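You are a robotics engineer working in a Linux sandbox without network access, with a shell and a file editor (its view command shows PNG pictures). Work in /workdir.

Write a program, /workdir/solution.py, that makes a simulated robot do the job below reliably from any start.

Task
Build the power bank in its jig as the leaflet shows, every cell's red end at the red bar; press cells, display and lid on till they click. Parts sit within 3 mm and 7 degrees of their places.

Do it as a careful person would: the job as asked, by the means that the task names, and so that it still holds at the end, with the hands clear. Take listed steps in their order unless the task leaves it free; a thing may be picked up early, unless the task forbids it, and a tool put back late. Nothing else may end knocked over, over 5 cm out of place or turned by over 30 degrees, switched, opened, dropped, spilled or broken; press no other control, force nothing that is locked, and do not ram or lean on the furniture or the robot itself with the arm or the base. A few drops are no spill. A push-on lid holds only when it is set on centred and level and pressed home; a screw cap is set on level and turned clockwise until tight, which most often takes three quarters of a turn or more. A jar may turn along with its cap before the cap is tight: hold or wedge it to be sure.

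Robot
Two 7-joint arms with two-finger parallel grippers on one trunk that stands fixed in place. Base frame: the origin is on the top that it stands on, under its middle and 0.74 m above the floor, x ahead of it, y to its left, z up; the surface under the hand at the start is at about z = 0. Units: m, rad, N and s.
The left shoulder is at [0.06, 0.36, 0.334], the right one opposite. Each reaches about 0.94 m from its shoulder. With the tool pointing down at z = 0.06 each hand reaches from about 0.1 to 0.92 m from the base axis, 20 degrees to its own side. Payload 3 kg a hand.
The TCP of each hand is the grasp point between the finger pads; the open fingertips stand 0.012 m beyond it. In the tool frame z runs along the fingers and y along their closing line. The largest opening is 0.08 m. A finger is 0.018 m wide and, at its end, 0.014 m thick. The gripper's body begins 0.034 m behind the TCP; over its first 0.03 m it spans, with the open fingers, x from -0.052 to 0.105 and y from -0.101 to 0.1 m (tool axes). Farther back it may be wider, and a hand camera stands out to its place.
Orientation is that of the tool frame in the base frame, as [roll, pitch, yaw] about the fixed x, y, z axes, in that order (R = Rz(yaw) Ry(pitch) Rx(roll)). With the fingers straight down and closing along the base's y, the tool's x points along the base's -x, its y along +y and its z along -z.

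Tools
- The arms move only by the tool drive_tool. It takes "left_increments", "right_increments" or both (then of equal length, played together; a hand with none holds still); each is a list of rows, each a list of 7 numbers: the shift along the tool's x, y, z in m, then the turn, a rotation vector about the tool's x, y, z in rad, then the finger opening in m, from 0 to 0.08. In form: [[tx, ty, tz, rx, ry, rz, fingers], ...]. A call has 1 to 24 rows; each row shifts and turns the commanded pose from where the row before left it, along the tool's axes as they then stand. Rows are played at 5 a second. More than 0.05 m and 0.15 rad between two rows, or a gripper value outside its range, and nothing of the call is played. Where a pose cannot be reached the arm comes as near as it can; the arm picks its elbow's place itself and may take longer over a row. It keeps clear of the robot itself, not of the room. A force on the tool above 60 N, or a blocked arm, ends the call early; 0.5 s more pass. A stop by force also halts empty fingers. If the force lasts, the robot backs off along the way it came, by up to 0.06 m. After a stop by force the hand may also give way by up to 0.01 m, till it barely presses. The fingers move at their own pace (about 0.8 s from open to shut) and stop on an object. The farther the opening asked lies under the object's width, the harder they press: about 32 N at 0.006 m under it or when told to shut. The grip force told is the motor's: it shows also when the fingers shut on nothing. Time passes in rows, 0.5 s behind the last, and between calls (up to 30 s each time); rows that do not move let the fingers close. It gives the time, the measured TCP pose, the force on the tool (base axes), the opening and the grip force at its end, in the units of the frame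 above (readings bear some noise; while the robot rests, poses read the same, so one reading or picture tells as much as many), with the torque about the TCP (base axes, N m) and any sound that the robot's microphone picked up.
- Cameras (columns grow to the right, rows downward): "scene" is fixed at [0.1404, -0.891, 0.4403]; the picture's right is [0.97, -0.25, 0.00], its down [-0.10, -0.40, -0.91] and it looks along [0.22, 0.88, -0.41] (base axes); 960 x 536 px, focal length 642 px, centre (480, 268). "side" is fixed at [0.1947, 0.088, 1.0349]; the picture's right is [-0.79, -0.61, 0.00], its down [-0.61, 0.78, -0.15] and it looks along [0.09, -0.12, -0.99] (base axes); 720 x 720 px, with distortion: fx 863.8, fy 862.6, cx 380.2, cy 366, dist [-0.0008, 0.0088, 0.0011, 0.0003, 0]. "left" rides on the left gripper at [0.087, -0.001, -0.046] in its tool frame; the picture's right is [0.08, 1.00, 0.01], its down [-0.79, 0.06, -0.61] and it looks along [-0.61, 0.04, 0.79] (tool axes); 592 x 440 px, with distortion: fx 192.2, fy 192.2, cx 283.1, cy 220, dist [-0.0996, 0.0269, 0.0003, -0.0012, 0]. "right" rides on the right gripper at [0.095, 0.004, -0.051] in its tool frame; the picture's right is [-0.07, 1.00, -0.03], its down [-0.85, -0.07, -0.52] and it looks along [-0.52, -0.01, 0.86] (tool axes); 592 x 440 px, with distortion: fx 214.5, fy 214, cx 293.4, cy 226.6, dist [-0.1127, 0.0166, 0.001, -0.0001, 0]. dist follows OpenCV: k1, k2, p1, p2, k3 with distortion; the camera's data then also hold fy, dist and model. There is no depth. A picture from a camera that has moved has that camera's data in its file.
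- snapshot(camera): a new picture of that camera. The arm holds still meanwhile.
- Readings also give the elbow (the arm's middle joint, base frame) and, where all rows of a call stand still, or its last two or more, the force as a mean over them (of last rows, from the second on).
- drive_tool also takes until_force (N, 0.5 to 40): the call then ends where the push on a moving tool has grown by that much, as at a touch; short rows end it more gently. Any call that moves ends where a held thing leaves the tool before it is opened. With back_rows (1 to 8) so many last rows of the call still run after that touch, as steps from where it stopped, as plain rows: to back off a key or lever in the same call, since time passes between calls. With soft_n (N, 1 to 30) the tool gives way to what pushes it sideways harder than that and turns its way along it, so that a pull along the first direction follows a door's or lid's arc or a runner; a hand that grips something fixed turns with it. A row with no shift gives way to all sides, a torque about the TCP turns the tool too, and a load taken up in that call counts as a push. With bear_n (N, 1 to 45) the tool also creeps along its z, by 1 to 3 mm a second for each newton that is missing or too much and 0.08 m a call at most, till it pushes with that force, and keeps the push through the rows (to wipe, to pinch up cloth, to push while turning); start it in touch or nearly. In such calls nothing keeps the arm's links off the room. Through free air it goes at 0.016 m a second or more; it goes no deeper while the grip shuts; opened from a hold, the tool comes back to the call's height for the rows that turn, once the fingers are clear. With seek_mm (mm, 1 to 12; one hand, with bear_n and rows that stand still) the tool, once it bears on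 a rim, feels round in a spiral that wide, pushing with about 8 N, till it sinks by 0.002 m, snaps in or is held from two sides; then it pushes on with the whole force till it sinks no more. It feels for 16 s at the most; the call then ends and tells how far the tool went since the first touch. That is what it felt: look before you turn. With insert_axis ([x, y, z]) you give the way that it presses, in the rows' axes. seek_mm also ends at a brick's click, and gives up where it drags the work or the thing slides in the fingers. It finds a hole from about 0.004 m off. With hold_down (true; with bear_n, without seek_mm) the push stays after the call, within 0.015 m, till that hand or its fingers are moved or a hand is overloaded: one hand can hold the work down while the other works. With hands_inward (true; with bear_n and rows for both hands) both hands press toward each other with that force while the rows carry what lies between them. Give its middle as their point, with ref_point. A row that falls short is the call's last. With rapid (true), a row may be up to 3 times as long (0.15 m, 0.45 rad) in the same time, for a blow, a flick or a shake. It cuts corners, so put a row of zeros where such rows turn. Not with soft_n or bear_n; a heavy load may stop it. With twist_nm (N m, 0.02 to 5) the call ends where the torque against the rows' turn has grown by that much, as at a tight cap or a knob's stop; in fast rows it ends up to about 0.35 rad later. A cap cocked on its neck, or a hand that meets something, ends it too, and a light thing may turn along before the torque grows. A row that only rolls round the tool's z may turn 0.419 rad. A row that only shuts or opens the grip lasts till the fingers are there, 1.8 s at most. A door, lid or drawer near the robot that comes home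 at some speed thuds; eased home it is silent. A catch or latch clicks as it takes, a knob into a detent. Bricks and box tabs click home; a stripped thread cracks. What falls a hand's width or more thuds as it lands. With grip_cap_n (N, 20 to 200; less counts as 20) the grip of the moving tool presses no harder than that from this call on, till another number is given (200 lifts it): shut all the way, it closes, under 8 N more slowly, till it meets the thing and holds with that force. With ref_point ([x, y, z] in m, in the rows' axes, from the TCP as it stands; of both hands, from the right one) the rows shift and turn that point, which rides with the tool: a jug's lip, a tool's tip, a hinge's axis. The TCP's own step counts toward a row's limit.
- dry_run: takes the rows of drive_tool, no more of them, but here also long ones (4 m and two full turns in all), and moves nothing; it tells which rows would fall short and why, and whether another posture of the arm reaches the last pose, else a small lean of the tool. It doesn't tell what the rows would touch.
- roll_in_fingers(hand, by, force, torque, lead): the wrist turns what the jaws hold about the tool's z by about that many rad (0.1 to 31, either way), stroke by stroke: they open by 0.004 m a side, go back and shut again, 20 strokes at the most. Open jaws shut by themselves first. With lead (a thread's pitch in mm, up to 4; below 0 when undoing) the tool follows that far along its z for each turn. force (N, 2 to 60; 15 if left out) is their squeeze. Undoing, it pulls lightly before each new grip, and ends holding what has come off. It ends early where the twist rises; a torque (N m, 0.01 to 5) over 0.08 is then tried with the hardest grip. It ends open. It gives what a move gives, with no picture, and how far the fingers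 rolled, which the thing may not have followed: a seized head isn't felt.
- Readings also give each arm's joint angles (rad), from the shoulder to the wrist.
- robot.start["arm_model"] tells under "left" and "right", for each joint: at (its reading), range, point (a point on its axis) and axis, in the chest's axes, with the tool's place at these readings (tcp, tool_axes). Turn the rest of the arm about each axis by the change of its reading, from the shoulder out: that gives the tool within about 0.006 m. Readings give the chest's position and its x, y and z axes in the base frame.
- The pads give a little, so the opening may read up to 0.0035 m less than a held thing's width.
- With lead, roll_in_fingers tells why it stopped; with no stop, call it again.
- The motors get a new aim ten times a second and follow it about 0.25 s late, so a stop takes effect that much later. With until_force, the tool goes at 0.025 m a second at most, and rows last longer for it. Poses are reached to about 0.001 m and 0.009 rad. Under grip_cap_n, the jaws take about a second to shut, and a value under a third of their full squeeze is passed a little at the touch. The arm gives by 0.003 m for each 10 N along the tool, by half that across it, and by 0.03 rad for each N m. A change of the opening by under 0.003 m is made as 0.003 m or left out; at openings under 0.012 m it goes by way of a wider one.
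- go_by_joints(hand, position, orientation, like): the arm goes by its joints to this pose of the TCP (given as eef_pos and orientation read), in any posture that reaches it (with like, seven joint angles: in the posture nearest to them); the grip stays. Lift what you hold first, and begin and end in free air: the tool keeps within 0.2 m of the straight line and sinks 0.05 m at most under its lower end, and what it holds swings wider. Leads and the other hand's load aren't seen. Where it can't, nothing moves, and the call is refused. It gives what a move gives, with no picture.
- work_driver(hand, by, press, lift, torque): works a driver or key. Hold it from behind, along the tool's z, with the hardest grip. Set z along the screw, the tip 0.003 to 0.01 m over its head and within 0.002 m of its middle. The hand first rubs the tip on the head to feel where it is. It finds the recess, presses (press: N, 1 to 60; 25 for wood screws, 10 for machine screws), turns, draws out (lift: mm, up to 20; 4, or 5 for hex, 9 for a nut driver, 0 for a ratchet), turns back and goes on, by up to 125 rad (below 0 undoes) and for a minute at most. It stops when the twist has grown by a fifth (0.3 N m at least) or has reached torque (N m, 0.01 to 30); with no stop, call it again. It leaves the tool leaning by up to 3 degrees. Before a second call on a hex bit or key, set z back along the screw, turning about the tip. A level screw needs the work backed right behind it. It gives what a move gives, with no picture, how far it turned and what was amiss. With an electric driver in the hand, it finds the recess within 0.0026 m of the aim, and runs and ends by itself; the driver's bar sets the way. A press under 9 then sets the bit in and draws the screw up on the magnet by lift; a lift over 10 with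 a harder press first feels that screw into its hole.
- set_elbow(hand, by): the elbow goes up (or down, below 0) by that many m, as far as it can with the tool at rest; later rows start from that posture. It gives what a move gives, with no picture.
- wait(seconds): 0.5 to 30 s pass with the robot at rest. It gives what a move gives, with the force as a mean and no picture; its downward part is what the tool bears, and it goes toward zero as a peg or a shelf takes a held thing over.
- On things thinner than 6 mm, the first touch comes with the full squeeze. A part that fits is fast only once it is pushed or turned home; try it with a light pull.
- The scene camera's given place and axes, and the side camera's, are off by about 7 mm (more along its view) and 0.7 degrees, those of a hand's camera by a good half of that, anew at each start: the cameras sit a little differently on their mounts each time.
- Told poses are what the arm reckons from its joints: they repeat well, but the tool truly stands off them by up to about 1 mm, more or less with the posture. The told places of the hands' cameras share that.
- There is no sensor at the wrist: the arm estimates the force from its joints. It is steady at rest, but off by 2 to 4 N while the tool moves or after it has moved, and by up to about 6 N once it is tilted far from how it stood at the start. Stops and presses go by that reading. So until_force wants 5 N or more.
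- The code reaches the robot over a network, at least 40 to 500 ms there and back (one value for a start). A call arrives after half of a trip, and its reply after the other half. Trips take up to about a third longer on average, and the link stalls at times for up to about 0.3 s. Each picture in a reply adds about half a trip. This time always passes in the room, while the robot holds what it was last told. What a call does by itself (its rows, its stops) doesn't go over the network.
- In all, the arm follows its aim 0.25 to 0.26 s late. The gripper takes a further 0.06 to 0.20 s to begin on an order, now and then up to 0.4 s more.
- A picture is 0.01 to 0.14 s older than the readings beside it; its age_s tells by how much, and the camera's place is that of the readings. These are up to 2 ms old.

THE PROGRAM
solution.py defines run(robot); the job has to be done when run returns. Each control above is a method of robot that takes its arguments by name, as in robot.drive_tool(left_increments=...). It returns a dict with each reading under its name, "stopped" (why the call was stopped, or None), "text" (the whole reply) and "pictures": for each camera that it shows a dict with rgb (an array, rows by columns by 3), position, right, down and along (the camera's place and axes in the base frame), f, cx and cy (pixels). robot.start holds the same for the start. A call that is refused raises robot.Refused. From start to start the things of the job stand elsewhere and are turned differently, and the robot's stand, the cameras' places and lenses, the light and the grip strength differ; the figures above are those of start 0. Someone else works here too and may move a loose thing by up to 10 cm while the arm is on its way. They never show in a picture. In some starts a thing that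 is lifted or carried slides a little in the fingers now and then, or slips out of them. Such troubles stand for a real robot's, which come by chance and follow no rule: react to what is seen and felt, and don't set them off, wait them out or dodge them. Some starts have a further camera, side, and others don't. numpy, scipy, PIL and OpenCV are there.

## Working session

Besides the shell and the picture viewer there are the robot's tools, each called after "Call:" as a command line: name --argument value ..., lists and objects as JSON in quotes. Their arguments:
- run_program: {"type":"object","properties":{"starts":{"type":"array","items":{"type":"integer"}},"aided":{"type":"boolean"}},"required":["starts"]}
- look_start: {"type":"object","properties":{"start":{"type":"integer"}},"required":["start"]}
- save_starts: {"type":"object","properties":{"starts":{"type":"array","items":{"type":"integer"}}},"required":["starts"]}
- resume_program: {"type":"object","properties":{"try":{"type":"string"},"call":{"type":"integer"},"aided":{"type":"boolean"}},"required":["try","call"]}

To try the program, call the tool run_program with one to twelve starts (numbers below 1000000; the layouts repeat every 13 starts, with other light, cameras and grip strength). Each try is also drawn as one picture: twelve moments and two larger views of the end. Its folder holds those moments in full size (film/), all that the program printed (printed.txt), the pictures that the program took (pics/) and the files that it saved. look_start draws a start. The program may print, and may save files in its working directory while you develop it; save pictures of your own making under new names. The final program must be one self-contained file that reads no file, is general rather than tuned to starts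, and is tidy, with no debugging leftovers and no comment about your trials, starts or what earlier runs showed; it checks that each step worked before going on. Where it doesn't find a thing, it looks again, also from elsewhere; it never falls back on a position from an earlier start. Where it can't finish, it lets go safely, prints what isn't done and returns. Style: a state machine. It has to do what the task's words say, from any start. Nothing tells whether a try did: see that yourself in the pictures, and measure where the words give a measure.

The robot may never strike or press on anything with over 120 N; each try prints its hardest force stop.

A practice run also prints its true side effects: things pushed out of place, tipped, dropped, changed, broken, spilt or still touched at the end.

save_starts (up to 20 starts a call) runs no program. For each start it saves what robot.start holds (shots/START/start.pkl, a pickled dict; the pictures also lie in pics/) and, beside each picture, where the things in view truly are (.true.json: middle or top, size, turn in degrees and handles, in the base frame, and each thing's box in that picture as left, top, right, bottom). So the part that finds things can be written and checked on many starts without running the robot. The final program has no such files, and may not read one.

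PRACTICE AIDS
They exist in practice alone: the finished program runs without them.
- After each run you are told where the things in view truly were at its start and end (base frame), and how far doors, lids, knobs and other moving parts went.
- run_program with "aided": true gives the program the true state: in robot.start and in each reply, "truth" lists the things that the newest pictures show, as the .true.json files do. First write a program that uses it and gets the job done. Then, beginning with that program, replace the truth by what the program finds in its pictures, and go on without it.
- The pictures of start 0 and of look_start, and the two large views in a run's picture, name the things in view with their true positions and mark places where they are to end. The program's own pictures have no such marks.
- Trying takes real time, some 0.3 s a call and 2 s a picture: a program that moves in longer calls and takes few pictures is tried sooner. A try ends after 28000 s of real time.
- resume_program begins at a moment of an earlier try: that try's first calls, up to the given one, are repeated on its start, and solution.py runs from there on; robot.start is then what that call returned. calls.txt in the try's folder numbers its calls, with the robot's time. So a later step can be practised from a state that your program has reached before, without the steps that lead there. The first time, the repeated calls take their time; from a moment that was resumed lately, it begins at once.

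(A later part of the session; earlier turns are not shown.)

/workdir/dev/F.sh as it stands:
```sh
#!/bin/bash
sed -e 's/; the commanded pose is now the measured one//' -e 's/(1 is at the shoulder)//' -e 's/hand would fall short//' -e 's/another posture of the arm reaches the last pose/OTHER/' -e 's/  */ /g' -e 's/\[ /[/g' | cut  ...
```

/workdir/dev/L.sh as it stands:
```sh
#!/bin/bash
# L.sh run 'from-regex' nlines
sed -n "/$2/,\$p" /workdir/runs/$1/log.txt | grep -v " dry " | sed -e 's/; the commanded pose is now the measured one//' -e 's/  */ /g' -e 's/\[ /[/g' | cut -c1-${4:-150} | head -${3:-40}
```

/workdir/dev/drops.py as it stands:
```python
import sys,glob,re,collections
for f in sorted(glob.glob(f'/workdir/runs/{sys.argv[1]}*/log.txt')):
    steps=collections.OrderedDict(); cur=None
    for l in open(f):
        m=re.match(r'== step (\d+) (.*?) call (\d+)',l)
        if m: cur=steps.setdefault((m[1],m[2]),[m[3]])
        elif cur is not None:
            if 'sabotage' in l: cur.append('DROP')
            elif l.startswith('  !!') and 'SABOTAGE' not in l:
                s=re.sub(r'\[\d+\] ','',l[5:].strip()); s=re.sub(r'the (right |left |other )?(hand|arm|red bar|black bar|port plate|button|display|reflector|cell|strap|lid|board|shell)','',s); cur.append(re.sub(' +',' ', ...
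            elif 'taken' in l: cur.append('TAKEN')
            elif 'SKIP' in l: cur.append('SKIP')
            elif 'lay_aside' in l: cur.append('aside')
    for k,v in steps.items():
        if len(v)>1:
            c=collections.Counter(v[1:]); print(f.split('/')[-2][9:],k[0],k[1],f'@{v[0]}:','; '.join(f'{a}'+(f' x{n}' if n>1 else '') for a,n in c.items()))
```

Call:
run_program --starts '[111,112,113,114,115,116,117,118,119,120,121]' --aided true

```text
start 111: the program ran to its end; ended at 1903 s after 1229 calls; force stops 0; side effects: none; picture: runs/031_start111/film.png
truly, at the start (base frame, m): power bank shell middle [0.458, -0.008, 0.003], turned -104.0 degrees; red contact bar middle [0.49, 0.196, 0.004], turned -87.0 degrees; black contact bar middle [0.453, 0.194, 0.004], turned -87.0 degrees; power bank board middle [0.357, -0.197, 0.007], turned -84.0 degrees; port plate middle [0.236, -0.223, 0.006], turned 6.0 degrees; cell strap middle [0.294, -0.247, 0.004], turned -84.0 degrees; lamp reflector middle [0.249, -0.028, -0.003], turned 29.0 degrees; power button middle [0.203, -0.103, -0.001], turned 59.0 degrees; round cell middle [0.299, 0.299, 0.001], turned 114.0 degrees; round cell middle [0.386, 0.191, 0.005], turned -87.0 degrees; round cell middle [0.353, 0.11, 0.004], turned -54.0 degrees; round cell middle [0.178, 0.232, 0.001], turned 135.0 degrees; round cell middle [0.291, 0.187, 0.005], turned -87.0 degrees; round cell middle [0.195, 0.055, 0.001], turned -66.0 degrees; charge display middle [0.212, -0.371, -0.003], turned 118.0 degrees; power bank lid middle [0.439, -0.231, 0.016], turned -84.0 degrees
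truly, at the end (base frame, m): power bank shell middle [0.328, -0.022, 0.011], turned -87.0 degrees; red contact bar middle [0.359, 0.001, 0.01], turned -88.0 degrees; black contact bar middle [0.294, -0.001, 0.01], turned -88.0 degrees; power bank board middle [0.331, -0.086, 0.013], turned -90.0 degrees; port plate middle [0.332, -0.108, 0.011], turned -88.0 degrees; cell strap middle [0.327, 0.001, 0.02], turned -88.0 degrees; lamp reflector middle [-0.023, 0.273, -0.001], turned 120.0 degrees; power button middle [0.302, -0.08, 0.014], turned 114.0 degrees; round cell middle [0.329, -0.052, 0.01], turned -88.0 degrees; round cell middle [0.325, 0.032, 0.01], turned -87.0 degrees; round cell middle [0.324, 0.054, 0.01], turned 92.0 degrees; round cell middle [0.328, -0.031, 0.01], turned 93.0 degrees; round cell middle [0.326, 0.011, 0.01], turned -87.0 degrees; round cell middle [0.327, -0.01, 0.01], turned -87.0 degrees; charge display middle [0.339, -0.075, 0.015], turned -91.0 degrees; power bank lid middle [0.328, -0.022, 0.025], turned -88.0 degrees
Not done: button, lid

start 112: the program ran to its end; ended at 2209 s after 1421 calls; force stops 0; side effects: none; picture: runs/031_start112/film.png
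truly, at the start (base frame, m): power bank shell middle [0.457, -0.075, 0.008], turned -90.0 degrees; red contact bar middle [0.525, 0.123, 0.009], turned -95.0 degrees; black contact bar middle [0.483, 0.127, 0.009], turned -95.0 degrees; power bank board middle [0.383, -0.238, 0.013], turned -95.0 degrees; port plate middle [0.245, -0.24, 0.011], turned -5.0 degrees; cell strap middle [0.303, -0.279, 0.009], turned -95.0 degrees; lamp reflector middle [0.434, -0.415, 0.001], turned -93.0 degrees; power button middle [0.548, -0.295, 0.003], turned -126.0 degrees; round cell middle [0.439, 0.238, 0.008], turned 41.0 degrees; round cell middle [0.409, 0.134, 0.01], turned -95.0 degrees; round cell middle [0.404, 0.079, 0.01], turned -95.0 degrees; round cell middle [0.337, 0.289, 0.005], turned -75.0 degrees; round cell middle [0.123, 0.15, 0.005], turned 18.0 degrees; round cell middle [0.187, 0.078, 0.005], turned 16.0 degrees; power bank lid middle [0.261, -0.41, 0.014], turned -57.0 degrees; leaflet middle [0.643, 0.011, 0.129], turned -94.0 degrees
truly, at the end (base frame, m): power bank shell middle [0.322, -0.071, 0.016], turned -95.0 degrees; red contact bar middle [0.361, -0.048, 0.015], turned -95.0 degrees; black contact bar middle [0.288, -0.042, 0.015], turned -95.0 degrees; power bank board middle [0.316, -0.141, 0.019], turned -95.0 degrees; port plate middle [0.285, -0.194, 0.005], turned -95.0 degrees; cell strap middle [0.324, -0.044, 0.027], turned -94.0 degrees; lamp reflector middle [0.332, -0.154, 0.021], turned -47.0 degrees; power button middle [0.3, -0.127, 0.026], turned -97.0 degrees; round cell middle [0.325, -0.033, 0.016], turned 85.0 degrees; round cell middle [0.327, -0.01, 0.016], turned -95.0 degrees; round cell middle [0.329,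 0.014, 0.016], turned -95.0 degrees; round cell middle [0.321, -0.08, 0.016], turned -95.0 degrees; round cell middle [0.319, -0.103, 0.016], turned -95.0 degrees; round cell middle [0.323, -0.056, 0.016], turned -95.0 degrees; charge display middle [0.325, -0.13, 0.021], turned -95.0 degrees; power bank lid middle [0.322, -0.071, 0.032], turned -95.0 degrees
Not done: port plate, cell, cell, cell,

start 113: the program ran to its end; ended at 476 s after 316 calls; force stops 0; side effects: none; picture: runs/031_start113/film.png
truly, at the start (base frame, m): power bank shell middle [0.156, 0.014, 0.008], turned 102.0 degrees; red contact bar middle [0.447, 0.232, 0.009], turned -86.0 degrees; black contact bar middle [0.408, 0.229, 0.009], turned -86.0 degrees; power bank board middle [0.374, -0.151, 0.013], turned -86.0 degrees; port plate middle [0.249, -0.173, 0.011], turned 4.0 degrees; cell strap middle [0.308, -0.2, 0.009], turned -86.0 degrees; lamp reflector middle [0.4, -0.338, 0.002], turned -111.0 degrees; power button middle [0.392, 0.076, 0.004], turned 106.0 degrees; round cell middle [0.389, 0.372, 0.006], turned -42.0 degrees; round cell middle [0.34, 0.224, 0.01], turned -86.0 degrees; round cell middle [0.333, 0.152, 0.01], turned 96.0 degrees; round cell middle [0.278, 0.373, 0.006], turned -43.0 degrees; round cell middle [0.143, 0.2, 0.006], turned -167.0 degrees; round cell middle [0.247, 0.166, 0.01], turned -86.0 degrees; charge display middle [0.181, -0.285, 0.002], turned 130.0 degrees; power bank lid middle [0.46, -0.284, 0.017], turned 10.0 degrees
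truly, at the end (base frame, m): power bank shell middle [0.1, 0.048, 0.008], turned 98.0 degrees; red contact bar middle [0.447, 0.232, 0.009], turned -86.0 degrees; black contact bar middle [0.408, 0.229, 0.009], turned -86.0 degrees; power bank board middle [0.374, -0.151, 0.013], turned -86.0 degrees; port plate middle [0.249, -0.173, 0.011], turned 4.0 degrees; cell strap middle [0.308, -0.2, 0.009], turned -86.0 degrees; lamp reflector middle [0.4, -0.338, 0.002], turned -111.0 degrees; power button middle [0.392, 0.076, 0.004], turned 106.0 degrees; round cell middle [0.389, 0.372, 0.006], turned -42.0 degrees; round cell middle [0.34, 0.224, 0.01], turned -86.0 degrees; round cell middle [0.333, 0.152, 0.01], turned 96.0 degrees; round cell middle [0.278, 0.373, 0.006], turned -43.0 degrees; round cell middle [0.394, 0.021, 0.006], turned -167.0 degrees; round cell middle [0.247, 0.166, 0.01], turned -86.0 degrees; charge display middle [0.181, -0.285, 0.002], turned 130.0 degrees; power bank lid middle [0.46, -0.284, 0.017], turned 10.0 degrees
Not done: shell, red bar, black bar, boa

start 114: the program ran to its end; ended at 3054 s after 2424 calls; force stops 0; side effects: pb button on the floor; picture: runs/031_start114/film.png
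truly, at the start (base frame, m): power bank shell middle [0.381, -0.033, 0.004], turned -98.0 degrees; red contact bar middle [0.409, 0.242, 0.005], turned -85.0 degrees; black contact bar middle [0.367, 0.239, 0.005], turned -85.0 degrees; power bank board middle [0.309, -0.19, 0.009], turned -95.0 degrees; port plate middle [0.172, -0.191, 0.007], turned -5.0 degrees; cell strap middle [0.23, -0.229, 0.005], turned -96.0 degrees; lamp reflector middle [0.12, -0.1, -0.002], turned -158.0 degrees; power button middle [0.114, -0.175, -0.001], turned 12.0 degrees; round cell middle [0.289, 0.288, 0.006], turned -85.0 degrees; round cell middle [0.294, 0.234, 0.006], turned -85.0 degrees; round cell middle [0.298, 0.179, 0.006], turned -85.0 degrees; round cell middle [0.205, 0.386, 0.002], turned 127.0 degrees; round cell middle [0.079, 0.204, 0.002], turned -133.0 degrees; round cell middle [0.171, 0.079, 0.002], turned 176.0 degrees; charge display middle [0.486, -0.3, -0.002], turned -82.0 degrees; power bank lid middle [0.299, -0.365, 0.01], turned -23.0 degrees
truly, at the end (base frame, m): power bank shell middle [0.259, -0.009, 0.013], turned -95.0 degrees; red contact bar middle [0.297, 0.012, 0.012], turned -95.0 degrees; black contact bar middle [0.225, 0.019, 0.012], turned -95.0 degrees; power bank board middle [0.253, -0.079, 0.015], turned -95.0 degrees; port plate middle [0.25, -0.103, 0.014], turned -95.0 degrees; cell strap middle [0.262, 0.016, 0.023], turned -95.0 degrees; lamp reflector middle [0.27, -0.092, 0.017], turned -61.0 degrees; power button middle [-0.272, 0.036, -0.742], turned -157.0 degrees; round cell middle [0.26, 0.005, 0.012], turned -94.0 degrees; round cell middle [0.262, 0.028, 0.012], turned -95.0 degrees; round cell middle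 [0.264, 0.051, 0.012], turned -95.0 degrees; round cell middle [0.204, 0.387, 0.002], turned 126.0 degrees; round cell middle [0.258, -0.018, 0.012], turned -95.0 degrees; round cell middle [0.266, 0.075, 0.012], turned 85.0 degrees; charge display middle [0.262, -0.068, 0.017], turned -95.0 degrees; power bank lid middle [0.259, -0.009, 0.029], turned -95.0 degrees
Not done: cell, strap, display, reflecto
Not done: button, lid

start 115: the program ran to its end; ended at 1760 s after 1210 calls; force stops 0; side effects: none; picture: runs/031_start115/film.png
truly, at the start (base frame, m): power bank shell middle [0.397, 0.016, 0.005], turned -94.0 degrees; red contact bar middle [0.463, 0.221, 0.006], turned -88.0 degrees; black contact bar middle [0.424, 0.22, 0.006], turned -88.0 degrees; power bank board middle [0.371, -0.157, 0.01], turned -88.0 degrees; port plate middle [0.244, -0.174, 0.008], turned 2.0 degrees; cell strap middle [0.302, -0.204, 0.006], turned -88.0 degrees; lamp reflector middle [0.163, 0.02, -0.001], turned 74.0 degrees; power button middle [0.323, -0.316, 0.001], turned -66.0 degrees; round cell middle [0.449, 0.36, 0.003], turned -162.0 degrees; round cell middle [0.355, 0.219, 0.007], turned -88.0 degrees; round cell middle [0.356, 0.168, 0.007], turned -88.0 degrees; round cell middle [0.29, 0.291, 0.007], turned 5.0 degrees; round cell middle [0.112, 0.11, 0.003], turned -16.0 degrees; round cell middle [0.258, 0.165, 0.007], turned -88.0 degrees; charge display middle [0.362, -0.353, -0.001], turned -120.0 degrees; power bank lid middle [0.453, -0.199, 0.019], turned -88.0 degrees
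truly, at the end (base frame, m): power bank shell middle [0.293, 0.006, 0.013], turned -88.0 degrees; red contact bar middle [0.326, 0.031, 0.012], turned -88.0 degrees; black contact bar middle [0.258, 0.028, 0.012], turned -88.0 degrees; power bank board middle [0.295, -0.06, 0.016], turned -90.0 degrees; port plate middle [0.268, -0.109, 0.002], turned -88.0 degrees; cell strap middle [0.293, 0.03, 0.023], turned -88.0 degrees; lamp reflector middle [0.311, -0.07, 0.017], turned -75.0 degrees; power button middle [0.279, -0.049, 0.022], turned 33.0 degrees; round cell middle [0.291, 0.063, 0.013], turned -88.0 degrees; round cell middle [0.292, 0.019, 0.013], turned -88.0 degrees; round cell middle [0.29, 0.084, 0.013], turned -88.0 degrees; round cell middle [0.293, -0.003, 0.013], turned -89.0 degrees; round cell middle [0.294, -0.025, 0.013], turned -88.0 degrees; round cell middle [0.292, 0.041, 0.013], turned -88.0 degrees; charge display middle [0.302, -0.049, 0.017], turned -89.0 degrees; power bank lid middle [0.293, 0.006, 0.028], turned -88.0 degrees
Not done: port plate, cell, cell, cell,

start 116: the simulator could not run this start; take another

start 117: the program ran to its end; ended at 2578 s after 1628 calls; force stops 0; side effects: none; picture: runs/031_start117/film.png
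truly, at the start (base frame, m): power bank shell middle [0.453, -0.061, 0.011], turned -91.0 degrees; red contact bar middle [0.451, 0.163, 0.012], turned -84.0 degrees; black contact bar middle [0.412, 0.158, 0.012], turned -84.0 degrees; power bank board middle [0.391, -0.222, 0.016], turned -84.0 degrees; port plate middle [0.264, -0.249, 0.014], turned 6.0 degrees; cell strap middle [0.325, -0.274, 0.012], turned -84.0 degrees; lamp reflector middle [0.248, -0.212, 0.009], turned 105.0 degrees; power button middle [0.35, -0.374, 0.007], turned 166.0 degrees; round cell middle [0.392, 0.309, 0.009], turned -90.0 degrees; round cell middle [0.343, 0.151, 0.013], turned -84.0 degrees; round cell middle [0.401, 0.041, 0.009], turned 117.0 degrees; round cell middle [0.232, 0.288, 0.009], turned 134.0 degrees; round cell middle [0.245, 0.14, 0.013], turned -84.0 degrees; round cell middle [0.209, 0.057, 0.013], turned 17.0 degrees; charge display middle [0.344, -0.456, 0.005], turned 12.0 degrees; power bank lid middle [0.282, -0.073, 0.022], turned -166.0 degrees
truly, at the end (base frame, m): power bank shell middle [0.299, -0.065, 0.019], turned -84.0 degrees; red contact bar middle [0.33, -0.038, 0.018], turned -84.0 degrees; black contact bar middle [0.262, -0.045, 0.018], turned -84.0 degrees; power bank board middle [0.306, -0.13, 0.021], turned -84.0 degrees; port plate middle [0.305, -0.174, 0.011], turned -85.0 degrees; cell strap middle [0.296, -0.042, 0.029], turned 97.0 degrees; lamp reflector middle [0.323, -0.139, 0.023], turned -168.0 degrees; power button middle [0.296, -0.13, 0.025], turned -166.0 degrees; round cell middle [0.292, -0.008, 0.019], turned -83.0 degrees; round cell middle [0.29, 0.014, 0.019], turned -84.0 degrees; round cell middle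 [0.3, -0.074, 0.019], turned -84.0 degrees; round cell middle [0.302, -0.096, 0.019], turned -83.0 degrees; round cell middle [0.297, -0.052, 0.019], turned -84.0 degrees; round cell middle [0.295, -0.03, 0.019], turned -84.0 degrees; charge display middle [0.313, -0.118, 0.023], turned 95.0 degrees; power bank lid middle [0.299, -0.065, 0.034], turned -84.0 degrees
Not done: port plate, cell, cell, cell, 
Not done: button, lid

start 118: the program ran to its end; ended at 1948 s after 1342 calls; force stops 0; side effects: none; picture: runs/031_start118/film.png
truly, at the start (base frame, m): power bank shell middle [0.413, -0.166, 0.006], turned -88.0 degrees; red contact bar middle [0.466, 0.049, 0.007], turned -86.0 degrees; black contact bar middle [0.425, 0.046, 0.007], turned -86.0 degrees; power bank board middle [0.381, -0.331, 0.011], turned -86.0 degrees; port plate middle [0.248, -0.352, 0.009], turned 4.0 degrees; cell strap middle [0.31, -0.382, 0.007], turned -86.0 degrees; lamp reflector middle [0.078, -0.225, 0.0], turned 49.0 degrees; power button middle [0.229, -0.523, 0.002], turned -3.0 degrees; round cell middle [0.255, 0.192, 0.004], turned 142.0 degrees; round cell middle [0.352, 0.042, 0.008], turned -86.0 degrees; round cell middle [0.481, -0.023, 0.008], turned -13.0 degrees; round cell middle [0.144, -0.067, 0.004], turned 138.0 degrees; round cell middle [0.249, 0.036, 0.008], turned -86.0 degrees; round cell middle [0.236, -0.043, 0.008], turned 105.0 degrees; charge display middle [0.228, -0.224, 0.0], turned -178.0 degrees; power bank lid middle [0.491, -0.47, 0.015], turned -6.0 degrees
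truly, at the end (base frame, m): power bank shell middle [0.297, -0.172, 0.015], turned -87.0 degrees; red contact bar middle [0.371, -0.148, -0.004], turned -94.0 degrees; black contact bar middle [0.26, -0.15, 0.014], turned -87.0 degrees; power bank board middle [0.301, -0.242, 0.017], turned -86.0 degrees; port plate middle [0.318, -0.29, 0.004], turned -86.0 degrees; cell strap middle [0.296, -0.146, 0.025], turned 93.0 degrees; lamp reflector middle [0.244, -0.359, 0.006], turned -121.0 degrees; power button middle [0.284, -0.231, 0.024], turned 67.0 degrees; round cell middle [0.292, -0.09, 0.014], turned -86.0 degrees; round cell middle [0.294, -0.136, 0.014], turned -86.0 degrees; round cell middle [0.293, -0.113, 0.014], turned -87.0 degrees; round cell middle [0.296, -0.158, 0.014], turned -86.0 degrees; charge display middle [0.309, -0.23, 0.019], turned 94.0 degrees; power bank lid middle [0.297, -0.172, 0.03], turned -87.0 degrees; leaflet middle [0.561, 0.566, 0.123], turned -86.0 degrees; battery cover middle [0.336, 0.391, 0.008], turned -86.0 degrees
Not done: port plate, cell, cell, cell, 
Not done: reflector, button, lid

start 119: the program ran to its end; ended at 1228 s after 995 calls; force stops 0; side effects: none; picture: runs/031_start119/film.png
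truly, at the start (base frame, m): power bank shell middle [0.463, 0.022, 0.008], turned -101.0 degrees; red contact bar middle [0.515, 0.235, 0.009], turned -94.0 degrees; black contact bar middle [0.477, 0.238, 0.009], turned -94.0 degrees; power bank board middle [0.38, -0.129, 0.012], turned -100.0 degrees; port plate middle [0.256, -0.121, 0.011], turned -10.0 degrees; cell strap middle [0.306, -0.16, 0.009], turned -100.0 degrees; lamp reflector middle [0.408, -0.3, 0.002], turned 50.0 degrees; power button middle [0.124, -0.074, 0.003], turned 153.0 degrees; round cell middle [0.321, 0.386, 0.006], turned -108.0 degrees; round cell middle [0.41, 0.243, 0.01], turned -94.0 degrees; round cell middle [0.407, 0.193, 0.01], turned -94.0 degrees; round cell middle [0.159, 0.243, 0.006], turned 33.0 degrees; round cell middle [0.242, 0.219, 0.008], turned -74.0 degrees; round cell middle [0.214, 0.134, 0.006], turned -150.0 degrees; charge display middle [0.551, -0.24, 0.002], turned 17.0 degrees; power bank lid middle [0.317, -0.307, 0.013], turned 62.0 degrees
truly, at the end (base frame, m): power bank shell middle [0.33, 0.037, 0.015], turned -94.0 degrees; red contact bar middle [0.364, 0.057, 0.015], turned -94.0 degrees; black contact bar middle [0.299, 0.061, 0.015], turned -94.0 degrees; power bank board middle [0.326, -0.027, 0.018], turned -94.0 degrees; port plate middle [0.325, -0.049, 0.016], turned -94.0 degrees; cell strap middle [0.332, 0.06, 0.025], turned -93.0 degrees; lamp reflector middle [0.341, -0.037, 0.019], turned 133.0 degrees; power button middle [0.312, -0.015, 0.024], turned 139.0 degrees; round cell middle [0.329, 0.029, 0.015], turned -93.0 degrees; round cell middle [0.333, 0.092, 0.015], turned -94.0 degrees; round cell middle [0.335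, 0.113, 0.015], turned -94.0 degrees; round cell middle [0.328, 0.008, 0.015], turned -94.0 degrees; round cell middle [0.331, 0.05, 0.015], turned -95.0 degrees; round cell middle [0.332, 0.071, 0.015], turned -94.0 degrees; charge display middle [0.334, -0.017, 0.02], turned -95.0 degrees; power bank lid middle [0.33, 0.037, 0.03], turned -94.0 degrees

start 120: the program ran to its end; ended at 1029 s after 888 calls; force stops 2, the hardest at 71 N; side effects: none; picture: runs/031_start120/film.png
truly, at the start (base frame, m): power bank shell middle [0.495, -0.02, 0.005], turned -89.0 degrees; red contact bar middle [0.504, 0.192, 0.006], turned -88.0 degrees; black contact bar middle [0.465, 0.19, 0.006], turned -88.0 degrees; power bank board middle [0.416, -0.187, 0.009], turned -88.0 degrees; port plate middle [0.288, -0.205, 0.008], turned 2.0 degrees; cell strap middle [0.346, -0.235, 0.006], turned -88.0 degrees; lamp reflector middle [0.204, -0.22, -0.001], turned 176.0 degrees; power button middle [0.346, -0.39, 0.0], turned -94.0 degrees; round cell middle [0.393, 0.24, 0.007], turned -88.0 degrees; round cell middle [0.395, 0.188, 0.007], turned -88.0 degrees; round cell middle [0.53, 0.125, 0.006], turned 160.0 degrees; round cell middle [0.2, 0.267, 0.003], turned 152.0 degrees; round cell middle [0.134, 0.081, 0.003], turned 13.0 degrees; round cell middle [0.324, 0.11, 0.007], turned 90.0 degrees; charge display middle [0.409, -0.144, 0.0], turned -85.0 degrees; power bank lid middle [0.499, -0.229, 0.019], turned -88.0 degrees
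truly, at the end (base frame, m): power bank shell middle [0.335, -0.025, 0.013], turned -88.0 degrees; red contact bar middle [0.368, -0.001, 0.012], turned -88.0 degrees; black contact bar middle [0.3, -0.003, 0.012], turned -88.0 degrees; power bank board middle [0.337, -0.092, 0.015], turned -90.0 degrees; port plate middle [0.338, -0.115, 0.014], turned -88.0 degrees; cell strap middle [0.335, 0.0, 0.023], turned -88.0 degrees; lamp reflector middle [0.354, -0.102, 0.017], turned 74.0 degrees; power button middle [0.322, -0.081, 0.022], turned 24.0 degrees; round cell middle [0.333, 0.032, 0.012], turned -88.0 degrees; round cell middle [0.332, 0.054, 0.013], turned -88.0 degrees; round cell middle [0.336, -0.034, 0.012], turned -88.0 degrees; round cell middle [0.336, -0.056, 0.012], turned -87.0 degrees; round cell middle [0.334, 0.01, 0.012], turned -87.0 degrees; round cell middle [0.335, -0.012, 0.012], turned -88.0 degrees; charge display middle [0.345, -0.081, 0.017], turned -89.0 degrees; power bank lid middle [0.335, -0.025, 0.028], turned -88.0 degrees

start 121: the program ran to its end; ended at 2437 s after 1424 calls; force stops 0; side effects: pb bar black was dropped, not set down; picture: runs/031_start121/film.png
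truly, at the start (base frame, m): power bank shell middle [0.461, -0.002, 0.002], turned -88.0 degrees; red contact bar middle [0.491, 0.217, 0.003], turned -91.0 degrees; black contact bar middle [0.449, 0.218, 0.003], turned -91.0 degrees; power bank board middle [0.375, -0.154, 0.007], turned -91.0 degrees; port plate middle [0.238, -0.165, 0.005], turned -1.0 degrees; cell strap middle [0.298, -0.2, 0.003], turned -91.0 degrees; lamp reflector middle [0.218, -0.211, 0.0], turned -79.0 degrees; power button middle [0.23, 0.073, -0.003], turned 102.0 degrees; round cell middle [0.427, 0.36, 0.0], turned -126.0 degrees; round cell middle [0.375, 0.22, 0.004], turned -91.0 degrees; round cell middle [0.374, 0.165, 0.004], turned -91.0 degrees; round cell middle [0.277, 0.347, -0.001], turned -131.0 degrees; round cell middle [0.27, 0.221, 0.004], turned -91.0 degrees; round cell middle [0.269, 0.167, 0.004], turned -91.0 degrees; charge display middle [0.144, -0.16, -0.005], turned 96.0 degrees; power bank lid middle [0.386, -0.334, 0.008], turned 14.0 degrees
truly, at the end (base frame, m): power bank shell middle [0.303, 0.01, 0.011], turned -91.0 degrees; red contact bar middle [0.34, 0.035, 0.01], turned 89.0 degrees; black contact bar middle [0.415, -0.016, -0.004], turned -163.0 degrees; power bank board middle [0.302, -0.06, 0.013], turned -91.0 degrees; port plate middle [0.301, -0.085, 0.011], turned -91.0 degrees; cell strap middle [0.304, 0.036, 0.021], turned -91.0 degrees; lamp reflector middle [0.319, -0.071, 0.015], turned -123.0 degrees; power button middle [0.286, -0.048, 0.02], turned -144.0 degrees; round cell middle [0.304, 0.071, 0.01], turned -91.0 degrees; round cell middle [0.304, 0.048, 0.01], turned -91.0 degrees; round cell middle [0.304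, 0.095, 0.01], turned -91.0 degrees; round cell middle [0.302, -0.022, 0.01], turned -91.0 degrees; round cell middle [0.303, 0.001, 0.01], turned -91.0 degrees; round cell middle [0.303, 0.025, 0.01], turned -91.0 degrees; charge display middle [0.311, -0.048, 0.015], turned 89.0 degrees; power bank lid middle [0.303, 0.01, 0.026], turned -91.0 degrees
Not done: black bar, board, port plate,
```

```bash
cd /workdir && python dev/drops.py 031 | cut -c1-300; dev/L.sh 031_start113 'scale' 70 170
```

```text
111 5 cell @296: DROP
111 9 cell @494: bring was stopped: stopped in row 
111 13 reflector @758: DROP
111 14 button @835: DROP; check sits askew; grasp the fingers didn't close on  x4; aside; SKIP
112 2 black bar @217: DROP; check sits askew; TAKEN
112 4 port plate @389: DROP; grasp has something beside it that; make_room lies where no hand gets  x2; approach isn't where it was x2; SKIP
112 11 strap @1041: DROP
112 12 display @1070: aside; DROP; TAKEN
113 0 shell @118: approach isn't where it was; aside; make_room lies where no hand gets  x4
114 2 black bar @207: DROP
114 4 port plate @263: DROP; approach isn't where it was; make_room lies where no hand gets 
114 10 cell @682: grasp has something beside it that x2; aside x3; search_widely no cell is in sight x3; SKIP
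114 13 reflector @1478: DROP
114 14 button @1594: DROP; aside x5; search_widely no button is in sigh x5; SKIP
115 1 red bar @165: DROP; TAKEN
115 4 port plate @371: DROP; make_room lies where no hand gets  x2; approach isn't where it was x2; aside; SKIP
115 13 reflector @1005: DROP
115 14 button @1091: DROP
117 0 shell @127: aside
117 2 black bar @228: DROP
117 4 port plate @298: DROP; check isn't where it was; aside; grasp the fingers didn't close on  x2; approach isn't where it was x2; SKIP
117 5 cell @625: DROP
117 6 cell @721: bring was stopped: stopped in row 
117 7 cell @804: approach was stopped: stopped in r
117 10 cell @946: aside
117 11 strap @1009: approach isn't where it was
117 13 reflector @1117: make_room lies where no hand gets ; search no place to look from; search_widely no place to look fro; search_widely no reflector is in s
117 14 button @1336: DROP; check sits askew; grasp the fingers didn't close on  x4; SKIP
117 15 lid @1559: approach isn't where it was
118 4 port plate @289: DROP; check sits askew; make_room lies where no hand gets  x3; aside; approach isn't where it was; SKIP
118 13 reflector @871: DROP; grasp the fingers didn't close on ; hand_over was stopped: stopped in ; approach isn't where it was; grasp has something beside it that x2; SKIP
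118 14 button @1252: approach was stopped: stopped in r
119 1 red bar @167: DROP
119 10 cell @507: aside
119 11 strap @591: DROP
119 12 display @669: DROP; check sits askew; TAKEN
119 13 reflector @805: DROP
119 15 lid @914: aside
120 0 shell @118: bring was stopped: stopped in row ; check sits askew
120 12 display @645: DROP
120 13 reflector @750: DROP
121 1 red bar @163: DROP; grasp the fingers didn't close on ; hand_over isn't in the fingers; TAKEN
121 2 black bar @407: approach isn't where it was x2; grasp the fingers didn't close on  x2; aside; make_room lies where no hand gets ; SKIP
121 8 cell @956: grasp has something beside it that
121 12 display @1152: DROP
121 13 reflector @1249: DROP
 scale 0.9774 level -2.81 missing [] [('leaflet', array([507., -12.])), ('neighbours', array([546., -481.]))] [288.18 8.77 5.01 0. 0. -85.67]
== step 0 shell call 118 t 290 cpu 48 mb 376
 [119] unwind from [-1.29 -0.29 2.32 2.69 0.56 0.35 -2.53]
 sight [139, 142] [-0.59 4.36 -0.2 0. 0. -3.97] [0.1 0.1] foot 0.19
 !! approach [142] the shell isn't where it was
 [145] unwind from [-0.85 -0.72 2.07 2.11 0.55 1.13 -0.4 ]
 recover -> next_step
== step 0 shell call 157 t 312 cpu 49 mb 376
 stray shell [160] within 190: [99.61 47.9 8.49] tilt 0 share 0.99 TRUE [100. 48. 8.] 0 9s
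 stray shell [175] within 25: [99.73 47.84 8.57] tilt 0 share 1.00 TRUE [100. 48. 8.] 0 10s
 search -> next_step
== step 0 shell call 184 t 364 cpu 68 mb 376
 make_room -> approach
 sight [190, 193] [-0.35 -0.02 0.44 -0. -0. 0.2 ] [0.59 0.81] foot 0.56
 sight [190, 193, 196] [0.09 -0. 0.43 0. 0. -0.27] [0.38 0.75 0.66] foot 0.99
 home 1 [-0.44 -0.31 -0.41 0.25 0.51 0.92]
 approach right grip 18 at 0 cost 3.6 drop 6.0 [143. 200. 16.] [-0. -0. 1.8] [0. -0. 1.8]
 [198] feel [-0.53 0.09 -0.2 ] z 15.64 F [-1.3 1.7 2. ] gap 24.00
 grasp gap-width -1.48 hold [-0.23 0. -8.79 0.03 0. 90. ]
 bring hold change [0.3 0.18 0. 0. -0. 0.15]
 [206] feel [0.16 0.25 3.96] z 15.52 F [0.1 1.7 1.4] gap 16.30
 lay_aside -> next_step
== step 0 shell call 208 t 391 cpu 70 mb 376
 !! make_room [208] the shell lies where no hand gets at it
 recover -> next_step
== step 0 shell call 210 t 396 cpu 72 mb 376
 stray shell [213] within 190: [99.69 47.77 8.98] tilt 0 share 0.99 TRUE [100. 48. 8.] 0 10s
 stray shell [225] within 25: [99.56 47.82 8.52] tilt 0 share 1.00 TRUE [100. 48. 8.] 0 6s
 search -> next_step
== step 0 shell call 234 t 447 cpu 89 mb 376
 !! make_room [234] the shell lies where no hand gets at it
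 recover -> next_step
== step 0 shell call 236 t 456 cpu 91 mb 376
 stray shell [239] within 190: [99.64 47.94 9.07] tilt 0 share 0.99 TRUE [100. 48. 8.] 0 12s
 stray shell [251] within 25: [99.69 47.8 8.69] tilt 0 share 1.00 TRUE [100. 48. 8.] 0 6s
 search -> next_step
== step 0 shell call 260 t 537 cpu 109 mb 376
 !! make_room [260] the shell lies where no hand gets at it
 recover -> next_step
== step 0 shell call 262 t 550 cpu 112 mb 376
 stray shell [265] within 190: [99.63 47.88 9.02] tilt 0 share 0.99 TRUE [100. 48. 8.] 0 12s
 stray shell [277] within 25: [99.66 47.92 8.56] tilt 0 share 0.99 TRUE [100. 48. 8.] 0 6s
 search -> next_step
== step 0 shell call 286 t 648 cpu 130 mb 376
 !! make_room [286] the shell lies where no hand gets at it
 recover -> next_step
== step 0 shell call 288 t 661 cpu 133 mb 376
 stray shell [291] within 190: [93.63 90.62 8.97] tilt 0 share 0.67 TRUE [100. 48. 8.] 0 11s
 stray shell [305] within 25: [94.27 86.75 8.27] tilt 0 share 0.55 TRUE [100. 48. 8.] 0 12s
 search -> next_step
== step 0 shell call 314 t 776 cpu 157 mb 376
 give_up -> finish
 finish -> None
END left 16 calls 316 t 783 {'drive_tool': 127, 'dry_run': 49, 'snapshot': 52, 'go_by_joints': 14, 'gj': 157, 'bad': 3}
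```

```bash
cd /workdir && S() { dev/L.sh $1 "$2" $3 175 | grep -v "unwind\|recover ->\|search ->\|home \|== step"; }; S 031_start114 'step 10 ' 75; echo; S 031_start117 'step 13 ' 40
```

```text
 make_room -> approach
 sight [688, 691] [0.09 0.48 0.27 -0. -0. 0.11] [0.87 0.68] foot 0.58
 sight [688, 691, 694] [0.05 -0.21 0.08 0. -0. 0.01] [0.8 0.72 0.88] foot 0.66
 approach left grip 65 at 0 cost 4.9 drop 6.0 [210. 378. 15.] [0.64 0.48 -0.93] [-0.1 0.01 -1.63]
 [696] left hand out of reach, approached as far as the arm can: row 2 (row 2: the arm would meet the robot's body; short by 0.003 m and 0.0 rad)
 [696] feel [3.56 -5.5 6.1 ] z 21.01 F [0.8 -1.3 2.1] gap 76.50
 !! grasp [696] the cell has something beside it that the fingers met
 [699] feel [0.43 0.78 -0.41] z 62.89 F [0. -2.3 0.5] gap 76.50
 [700] feel [-0.44 1.07 0.02] z 85.57 F [0.3 0.8 -1.4] gap 76.50
 [701] feel [0.18 0.76 -0.14] z 107.64 F [0.3 1.2 -0.5] gap 76.50
 [704] feel [0.13 0.86 0.65] z 110.72 F [-0.7 -1.6 0.3] gap 76.50
 [706] feel [-0.05 0.53 1.07] z 133.30 F [0.2 -1.3 0.4] gap 76.50
 stray cell [721] within 190: [204.56 385.98 2.05] tilt 0 share 0.87 TRUE [205. 386. 2.] 45 11s
 stray cell [733] within 25: None None TRUE [205. 386. 2.] 45 2s
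 stray cell [721] within 190: None None TRUE [205. 386. 2.] 45 11s
 stray cell [755] within inf: None None TRUE [205. 386. 2.] 45 16s
 search_widely -> make_room
 make_room -> approach
 sight [810, 813] [-0.31 0.24 0.3 0. 0. -0. ] [0.65 0.67] foot 2.78
 sight [810, 813, 816] [-0.02 -0.02 -0.05 -0. -0. -0.06] [0.66 0.67 0.28] foot 2.73
 approach right grip 14 at 0 cost 3.9 drop 0.0 [300. -365. 25.] [0.14 0.32 2.73] [0.34 -0.08 1.33]
 [819] feel [0.32 -0.73 0.39] z 25.11 F [1.5 0.2 1.1] gap 26.10
 grasp gap-width -0.34 hold [-8.82 -0. -29.23 0. -19.96 180. ]
 [826] TRUTH off [0.66 -0.87 -0.35] tilt 2
 bring hold change [0.03 -0.01 0. 0. 0. -0.33]
 [828] feel [1.06 -0.63 3.32] z 22.71 F [0. 0.5 2.1] gap 14.00
 lay_aside -> next_step
 stray cell [833] within 190: None None TRUE [205. 386. 2.] 45 6s
 stray cell [845] within inf: None None TRUE [205. 386. 2.] 45 18s
 !! search_widely [886] no cell is in sight
 search_widely -> next_step
 make_room -> approach
 sight [955, 958] [-0.21 0.07 0.56 0. -0. -0.35] [0.92 0.68] foot 1.01
 sight [955, 958, 962] [0.07 -0.1 -0.14 -0. -0. -0.11] [0.89 0.68 0.92] foot 0.87
 approach left grip 65 at 0 cost 4.4 drop 6.0 [211. 378. 11.] [0.56 0.42 -0.93] [0.1 -0.01 -1.62]
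 [964] feel [4.75 -6.07 11.01] z 22.00 F [1.2 -0.9 1.3] gap 76.50
 !! grasp [964] the cell has something beside it that the fingers met
 stray cell [969] within 190: [204.69 386.21 2.35] tilt 0 share 0.80 TRUE [205. 386. 2.] 45 10s
 stray cell [981] within 25: None None TRUE [205. 386. 2.] 45 1s
 stray cell [969] within 190: None None TRUE [205. 386. 2.] 45 9s
 stray cell [996] within inf: None None TRUE [205. 386. 2.] 45 12s
 search_widely -> make_room
 make_room -> approach
 sight [1043, 1046] [0.28 -0.05 -0.31 0.06 0.09 -0.3 ] [0.64 0.63] foot 0.00
 sight [1043, 1046, 1049] [-0.03 -0.07 0. 0. 0. 0.08] [0.65 0.65 0.71] foot 0.00
 approach right grip 14 at 0 cost 4.6 drop 0.0 [395. -33. 26.] [0. -0. 1.33] [0. -0. -0.07]
 [1052] feel [0.24 0.14 0.06] z 26.10 F [0.7 0.4 1. ] gap 22.00
 grasp gap-width -0.44 hold [-0.28 -0. -34.21 0. -0.07 180. ]
 bring hold change [-0.06 0.07 0. 0. 0. -0.19]
 [1060] feel [0.87 0.27 3. ] z 26.11 F [0.9 -0.5 2.2] gap 13.90
 lay_aside -> next_step
 stray cell [1065] within 190: None None TRUE [205. 386. 2.] 45 8s

 !! make_room [1117] the reflector lies where no hand gets at it
 stray reflector [1130] within 190: [122.26 -410.43 18.52] tilt 90 share 0.53 TRUE [252. -212. 9.] 0 4s
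 !! search [1145] no place to look from
 stray reflector [1150] within inf: [69.52 -441.6 11.1 ] tilt 43 share 0.49 TRUE [252. -212. 9.] 0 12s
 !! search_widely [1193] no place to look from
 stray reflector [1198] within inf: None None TRUE [252. -212. 9.] 0 10s
 !! search_widely [1239] no reflector is in sight
 search_widely -> next_step
 sight [1301, 1304] [-0.01 0.04 -0.32 0. 0. -2.85] [0.87 0.96] foot 3.65
 sight [1301, 1304, 1307] [-0.05 0.08 0.27 -0. -0. 0.71] [0.87 0.96 0.96] foot 3.91
 approach left grip 15 at 0 cost 2.3 drop 0.9 [252. -212. 22.] [0. 0. -2.79] [-0. -0. -1.62]
 [1309] feel [-0.33 -0.75 0.33] z 22.04 F [0.4 -1.3 4.4] gap 21.80
 grasp gap-width -1.72 hold [0.89 -0. -18.36 0. -0.18 180. ]
 bring hold change [0.18 -0.02 0. -0. -0. 0. ]
 [1318] feel [0.78 -0.04 -0.39] z 36.99 F [0.1 -0.8 3.9] gap 13.00
 base [1333, 1336] [0.37 0.14 -0.17] 0.98 [0.5 0.72 0.04] 0.71
 verdict True [0.32 -0.41] felt True share 0.91
 sight [1342, 1345] [-0.17 0.31 -0.19 0. 0. -2.9 ] [0.9 0.8] foot -0.00
 sight [1342, 1345, 1348] [0.01 -0.16 0. -0. -0. -0.37] [0.9 0.73 0.94] foot -0.00
 approach right grip 11 at 0 cost 2.4 drop 0.2 [351. -374. 19.] [0.02 0.2 -0.1 ] [-0.03 0.2 0.13]
 [1351] feel [-0.1 0.07 -0.09] z 19.35 F [1.6 0.9 0.5] gap 17.00
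 grasp gap-width -1.35 hold [3.38 -0. -19.43 -0. -11.37 -0. ]
 [1357] sabotage left the tool at [290. -122. 62.]
```

```bash
cd /workdir && S() { sed -n "/$2/,/SKIP/p" runs/$1/log.txt | grep -v " dry \|unwind\|recover ->\|search ->\|home \|== step\|make_room ->\|lay_aside ->\|search_widely ->" | dev/F.sh 150 | head -$3; }; for r in 112 115 117 118; do echo "#### $r" $(grep -m1 scale runs/031_start$r/log.txt | sed 's/.*)\] //' | dev/F.sh); S 031_start$r 'step 4 ' 60 | sed -n '/sabotage/,$p' | sed -e 's/port plate/PP/' | head -27; done
```

```text
#### 112 [322.65 -70.25 4.44 -0. -0. -94.9 ]
 [410] sabotage left the tool at [302. -177. 66.]
 !! bring [410] the left arm was stopped: SABOTAGE: the held thing left the tool
 stray PP [420] within 190: [285.39 -193.88 5.05] tilt 90 share 0.78 TRUE [285. -194. 5.] 84 17s
 stray PP [432] within 25: [285.41 -193.89 5.27] tilt 90 share 0.47 TRUE [285. -194. 5.] 84 14s
 sight [445, 448] [0.33 -0.23 0.03 -0.58 -0.04 0.11] [0.72 0.75] foot 6.21
 sight [445, 448, 451] [-0.02 -0. 0.01 0.03 0. -0.01] [0.72 0.75 0.39] foot 6.19
 approach right grip 58 at 0 cost 7.4 drop 0.0 [291. -206. 18.] [0.21 0.03 2.06] [0.99 -0. 1.57]
 [453] feel [-0.14 -0.91 3.93] z 20.77 F [-0.3 0.1 3.6] gap 68.20
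 !! grasp [453] the PP has something beside it that the fingers met
 stray PP [474] within 190: [285.41 -194.07 5.07] tilt 90 share 0.78 TRUE [285. -194. 5.] 84 8s
 stray PP [486] within 25: None None TRUE [285. -194. 5.] 84 12s
 stray PP [474] within 190: None None TRUE [285. -194. 5.] 84 7s
 !! make_room [539] the PP lies where no hand gets at it
 [542] feel [0.88 -1.08 0.08] z 168.81 F [-1.3 1.5 0.3] gap 6.10
 stray PP [560] within 190: [209.42 -319.32 16.09] tilt 18 share 0.69 TRUE [285. -194. 5.] 84 16s
 stray PP [572] within 25: None None TRUE [285. -194. 5.] 84 2s
 stray PP [560] within 190: [202.01 -316.14 28.45] tilt 42 share 0.57 TRUE [285. -194. 5.] 84 16s
 stray PP [584] within 25: None None TRUE [285. -194. 5.] 84 2s
 stray PP [560] within 190: None None TRUE [285. -194. 5.] 84 14s
 sight [597, 600] [2.03 1.97 1.42 -2.26 0.27 -2.59] [0. 0.] foot 0.00
 !! approach [600] the PP isn't where it was
 stray PP [605] within 190: [268.43 -203.3 4.6 ] tilt 90 share 0.60 TRUE [285. -194. 5.] 84 13s
 stray PP [617] within 25: None None TRUE [285. -194. 5.] 84 15s
 stray PP [605] within 190: [329.85 -19.75 30.18] tilt 61 share 0.50 TRUE [285. -194. 5.] 84 14s
 stray PP [629] within 25: None None TRUE [285. -194. 5.] 84 12s
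 stray PP [605] within 190: [322.37 -6.97 19.26] tilt 38 share 0.47 TRUE [285. -194. 5.] 84 14s
 stray PP [641] within 25: [325.58 -34.17 20.57] tilt 33 share 0.53 TRUE [285. -194. 5.] 84 13s
#### 115 [292.84 6.57 1.65 -0. -0. -88.39]
 [392] sabotage left the tool at [291. -90. 64.]
 !! bring [392] the left arm was stopped: SABOTAGE: the held thing left the tool
 stray PP [401] within 190: [414.69 -221.25 8.79] tilt 0 share 0.67 TRUE [268. -109. 2.] 68 17s
 stray PP [413] within 25: None None TRUE [268. -109. 2.] 68 18s
 stray PP [401] within 190: [414.05 -202.12 8.42] tilt 0 share 0.56 TRUE [268. -109. 2.] 68 17s
 stray PP [425] within 25: None None TRUE [268. -109. 2.] 68 20s
 stray PP [401] within 190: [414.62 -221.08 8.85] tilt 180 share 0.50 TRUE [268. -109. 2.] 68 16s
 stray PP [437] within 25: None None TRUE [268. -109. 2.] 68 19s
 !! make_room [446] the PP lies where no hand gets at it
 stray PP [451] within 190: None None TRUE [268. -109. 2.] 68 15s
 sight [510, 513] [3.67 -10.54 -1.73 -0. -0. 0.17] [0.56 0.52] foot 6.61
 sight [510, 513, 516] [0.07 -0.01 0.09 0. 0. 0.21] [0.56 0.48 0.21] foot 6.70
 !! approach [516] the PP isn't where it was
 stray PP [521] within 190: None None TRUE [268. -109. 2.] 68 11s
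 !! make_room [574] the PP lies where no hand gets at it
 stray PP [579] within 190: [51.61 264.16 2.83] tilt 11 share 0.48 TRUE [268. -109. 2.] 68 26s
 stray PP [598] within 25: None None TRUE [268. -109. 2.] 68 1s
 stray PP [579] within 190: [39.65 261.95 4.69] tilt 0 share 0.45 TRUE [268. -109. 2.] 68 23s
 stray PP [610] within 25: None None TRUE [268. -109. 2.] 68 1s
 stray PP [579] within 190: None None TRUE [268. -109. 2.] 68 23s
 sight [623, 626] [0.71 5.28 -2.47 -5.01 -1.27 -9.86] [0.28 0.57] foot 0.00
 sight [623, 626, 629] [-0.35 0.65 1.53 0.6 0.05 0.53] [0.23 0.49 0.32] foot 1.28
 !! approach [629] the PP isn't where it was
 stray PP [645] within 190: [98.15 286.03 23.14] tilt 53 share 0.64 TRUE [268. -109. 2.] 68 30s
 stray PP [657] within 25: None None TRUE [268. -109. 2.] 68 1s
 stray PP [645] within 190: [291.18 108.7 15.02] tilt 0 share 0.62 TRUE [268. -109. 2.] 68 31s
 stray PP [669] within 25: None None TRUE [268. -109. 2.] 68 18s
#### 117 [298.95 -65.79 7.78 -0. -0. -83.58]
 [318] sabotage left the tool at [310. -154. 63.]
 !! bring [318] the left arm was stopped: SABOTAGE: the held thing left the tool
 base [323, 326] [0.4 -0.26 0.03] 0.9 [0.3 -0.34 0.29] 0.63
 sight [323, 326] [5.98 3.89 1.36 -0. 0. -0.13] [0.15 0.65] foot 14.30
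 !! check [326] the PP isn't where it was
 stray PP [333] within 190: [267.74 -35.45 19.95] tilt 147 share 0.53 TRUE [304. -164. 18.] 29 19s
 stray PP [345] within 25: None None TRUE [304. -164. 18.] 29 20s
 stray PP [333] within 190: [264.38 -28.45 29.77] tilt 29 share 0.54 TRUE [304. -164. 18.] 29 19s
 stray PP [357] within 25: None None TRUE [304. -164. 18.] 29 18s
 stray PP [333] within 190: None None TRUE [304. -164. 18.] 29 16s
 stray PP [369] within inf: [463.83 -191.36 15.22] tilt 55 share 0.49 TRUE [304. -164. 18.] 29 29s
 stray PP [417] within 25: None None TRUE [304. -164. 18.] 29 14s
 stray PP [369] within inf: None None TRUE [304. -164. 18.] 29 26s
 sight [431, 434] [0.39 -0.16 0.24 0.22 0.04 -0.05] [0.85 0.9 ] foot 0.00
 sight [431, 434, 437] [-0.09 0.13 -0. 0. -0. 0.07] [0.81 0.95 0.78] foot 0.00
 approach right grip 14 at 0 cost 0.7 drop 0.0 [458. -411. 29.] [0. -0. 0.25] [0. -0. 1.65]
 [441] feel [-0.48 0.13 0.11] z 28.84 F [1. -0.3 0.7] gap 25.70
 grasp gap-width -0.13 hold [0.09 0. -28.86 -0. -0.17 180. ]
 bring hold change [-0.05 0.12 0. -0. 0. -0.02]
 [449] feel [0.18 -0.82 3.28] z 28.97 F [-0.3 0. 0.6] gap 13.40
 stray PP [454] within 190: [461.53 -211.23 12.91] tilt 28 share 0.79 TRUE [304. -164. 18.] 29 9s
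 stray PP [466] within 25: None None TRUE [304. -164. 18.] 29 12s
 stray PP [454] within 190: [356.63 -569.62 9.5 ] tilt 17 share 0.65 TRUE [304. -164. 18.] 29 12s
 stray PP [479] within 25: [352.16 -570.43 7.97] tilt 25 share 0.47 TRUE [304. -164. 18.] 29 1s
 sight [492, 495] [0.89 1.33 0.99 0.02 5. 0.06] [0.73 0.09] foot 0.00
 sight [492, 495, 498] [-0.52 3.15 0.19 -0.02 0.13 -0.06] [0.82 0.8 0.37] foot 0.00
 approach right grip 58 at 0 cost 7.9 drop 0.0 [356. -564. 24.] [-0.7 -0.08 1.68] [-0.35 -0.04 1.68]
#### 118 [297.05 -172.07 2.57 -0. -0. -86.43]
 [309] sabotage left the tool at [303. -268. 58.]
 !! bring [309] the right arm was stopped: SABOTAGE: the held thing left the tool
 base [314, 317] [-0.06 -0.11 0. ] 0.75 [-0.21 -0.11 -0.15] 0.76
 sight [314, 317] [2.58 3.09 -3.66 0. 0. 0.23] [0.42 0.38] foot 9.77
 verdict False [4.11 -0.66] felt False share 0.41
 !! check [317] the PP sits askew
 stray PP [322] within 190: [296.4 -136.2 14.85] tilt 90 share 0.53 TRUE [309. -265. 21.] 25 24s
 stray PP [334] within 25: None None TRUE [309. -265. 21.] 25 12s
 stray PP [322] within 190: [304.88 -293.83 4.75] tilt 155 share 0.51 TRUE [309. -265. 21.] 25 26s
 stray PP [346] within 25: None None TRUE [309. -265. 21.] 25 29s
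 stray PP [322] within 190: [301.09 -265.23 18.94] tilt 28 share 0.52 TRUE [309. -265. 21.] 25 26s
 stray PP [358] within 25: [308.99 -264.42 21.16] tilt 25 share 0.54 TRUE [309. -265. 21.] 25 18s
 !! make_room [367] the PP lies where no hand gets at it
 stray PP [372] within 190: [308.97 -264.65 20.55] tilt 25 share 0.54 TRUE [309. -265. 21.] 25 32s
 stray PP [384] within 25: [309.21 -265.46 21.62] tilt 31 share 0.51 TRUE [309. -265. 21.] 25 13s
 !! make_room [393] the PP lies where no hand gets at it
 stray PP [398] within 190: [293.25 -86.01 17.49] tilt 150 share 0.67 TRUE [309. -265. 21.] 25 27s
 stray PP [410] within 25: None None TRUE [309. -265. 21.] 25 13s
 stray PP [398] within 190: [294.37 -86.08 17.63] tilt 30 share 0.66 TRUE [309. -265. 21.] 25 28s
 stray PP [422] within 25: None None TRUE [309. -265. 21.] 25 14s
 stray PP [398] within 190: None None TRUE [309. -265. 21.] 25 27s
 sight [437, 443] [0.23 -0.1 0.21 -0. 0. -0.11] [0.93 0.91] foot 0.34
 sight [437, 443, 446] [-0.04 0.22 -0.1 0. -0. 0.08] [0.93 0.89 0.94] foot 0.24
 approach left grip 65 at 0 cost 4.8 drop 6.0 [150. -72. 15.] [0.53 0.59 -0.73] [-0.1 -0.01 -1.43]
 [449] feel [-0.21 -0.21 -0.69] z 13.83 F [0.1 -0.6 2.4] gap 76.00
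 grasp gap-width -0.80 hold [1.29 0. -13.14 0. 11.46 180. ]
 bring hold change [0.05 -0.34 -0. -0. -0. 0.27]
```

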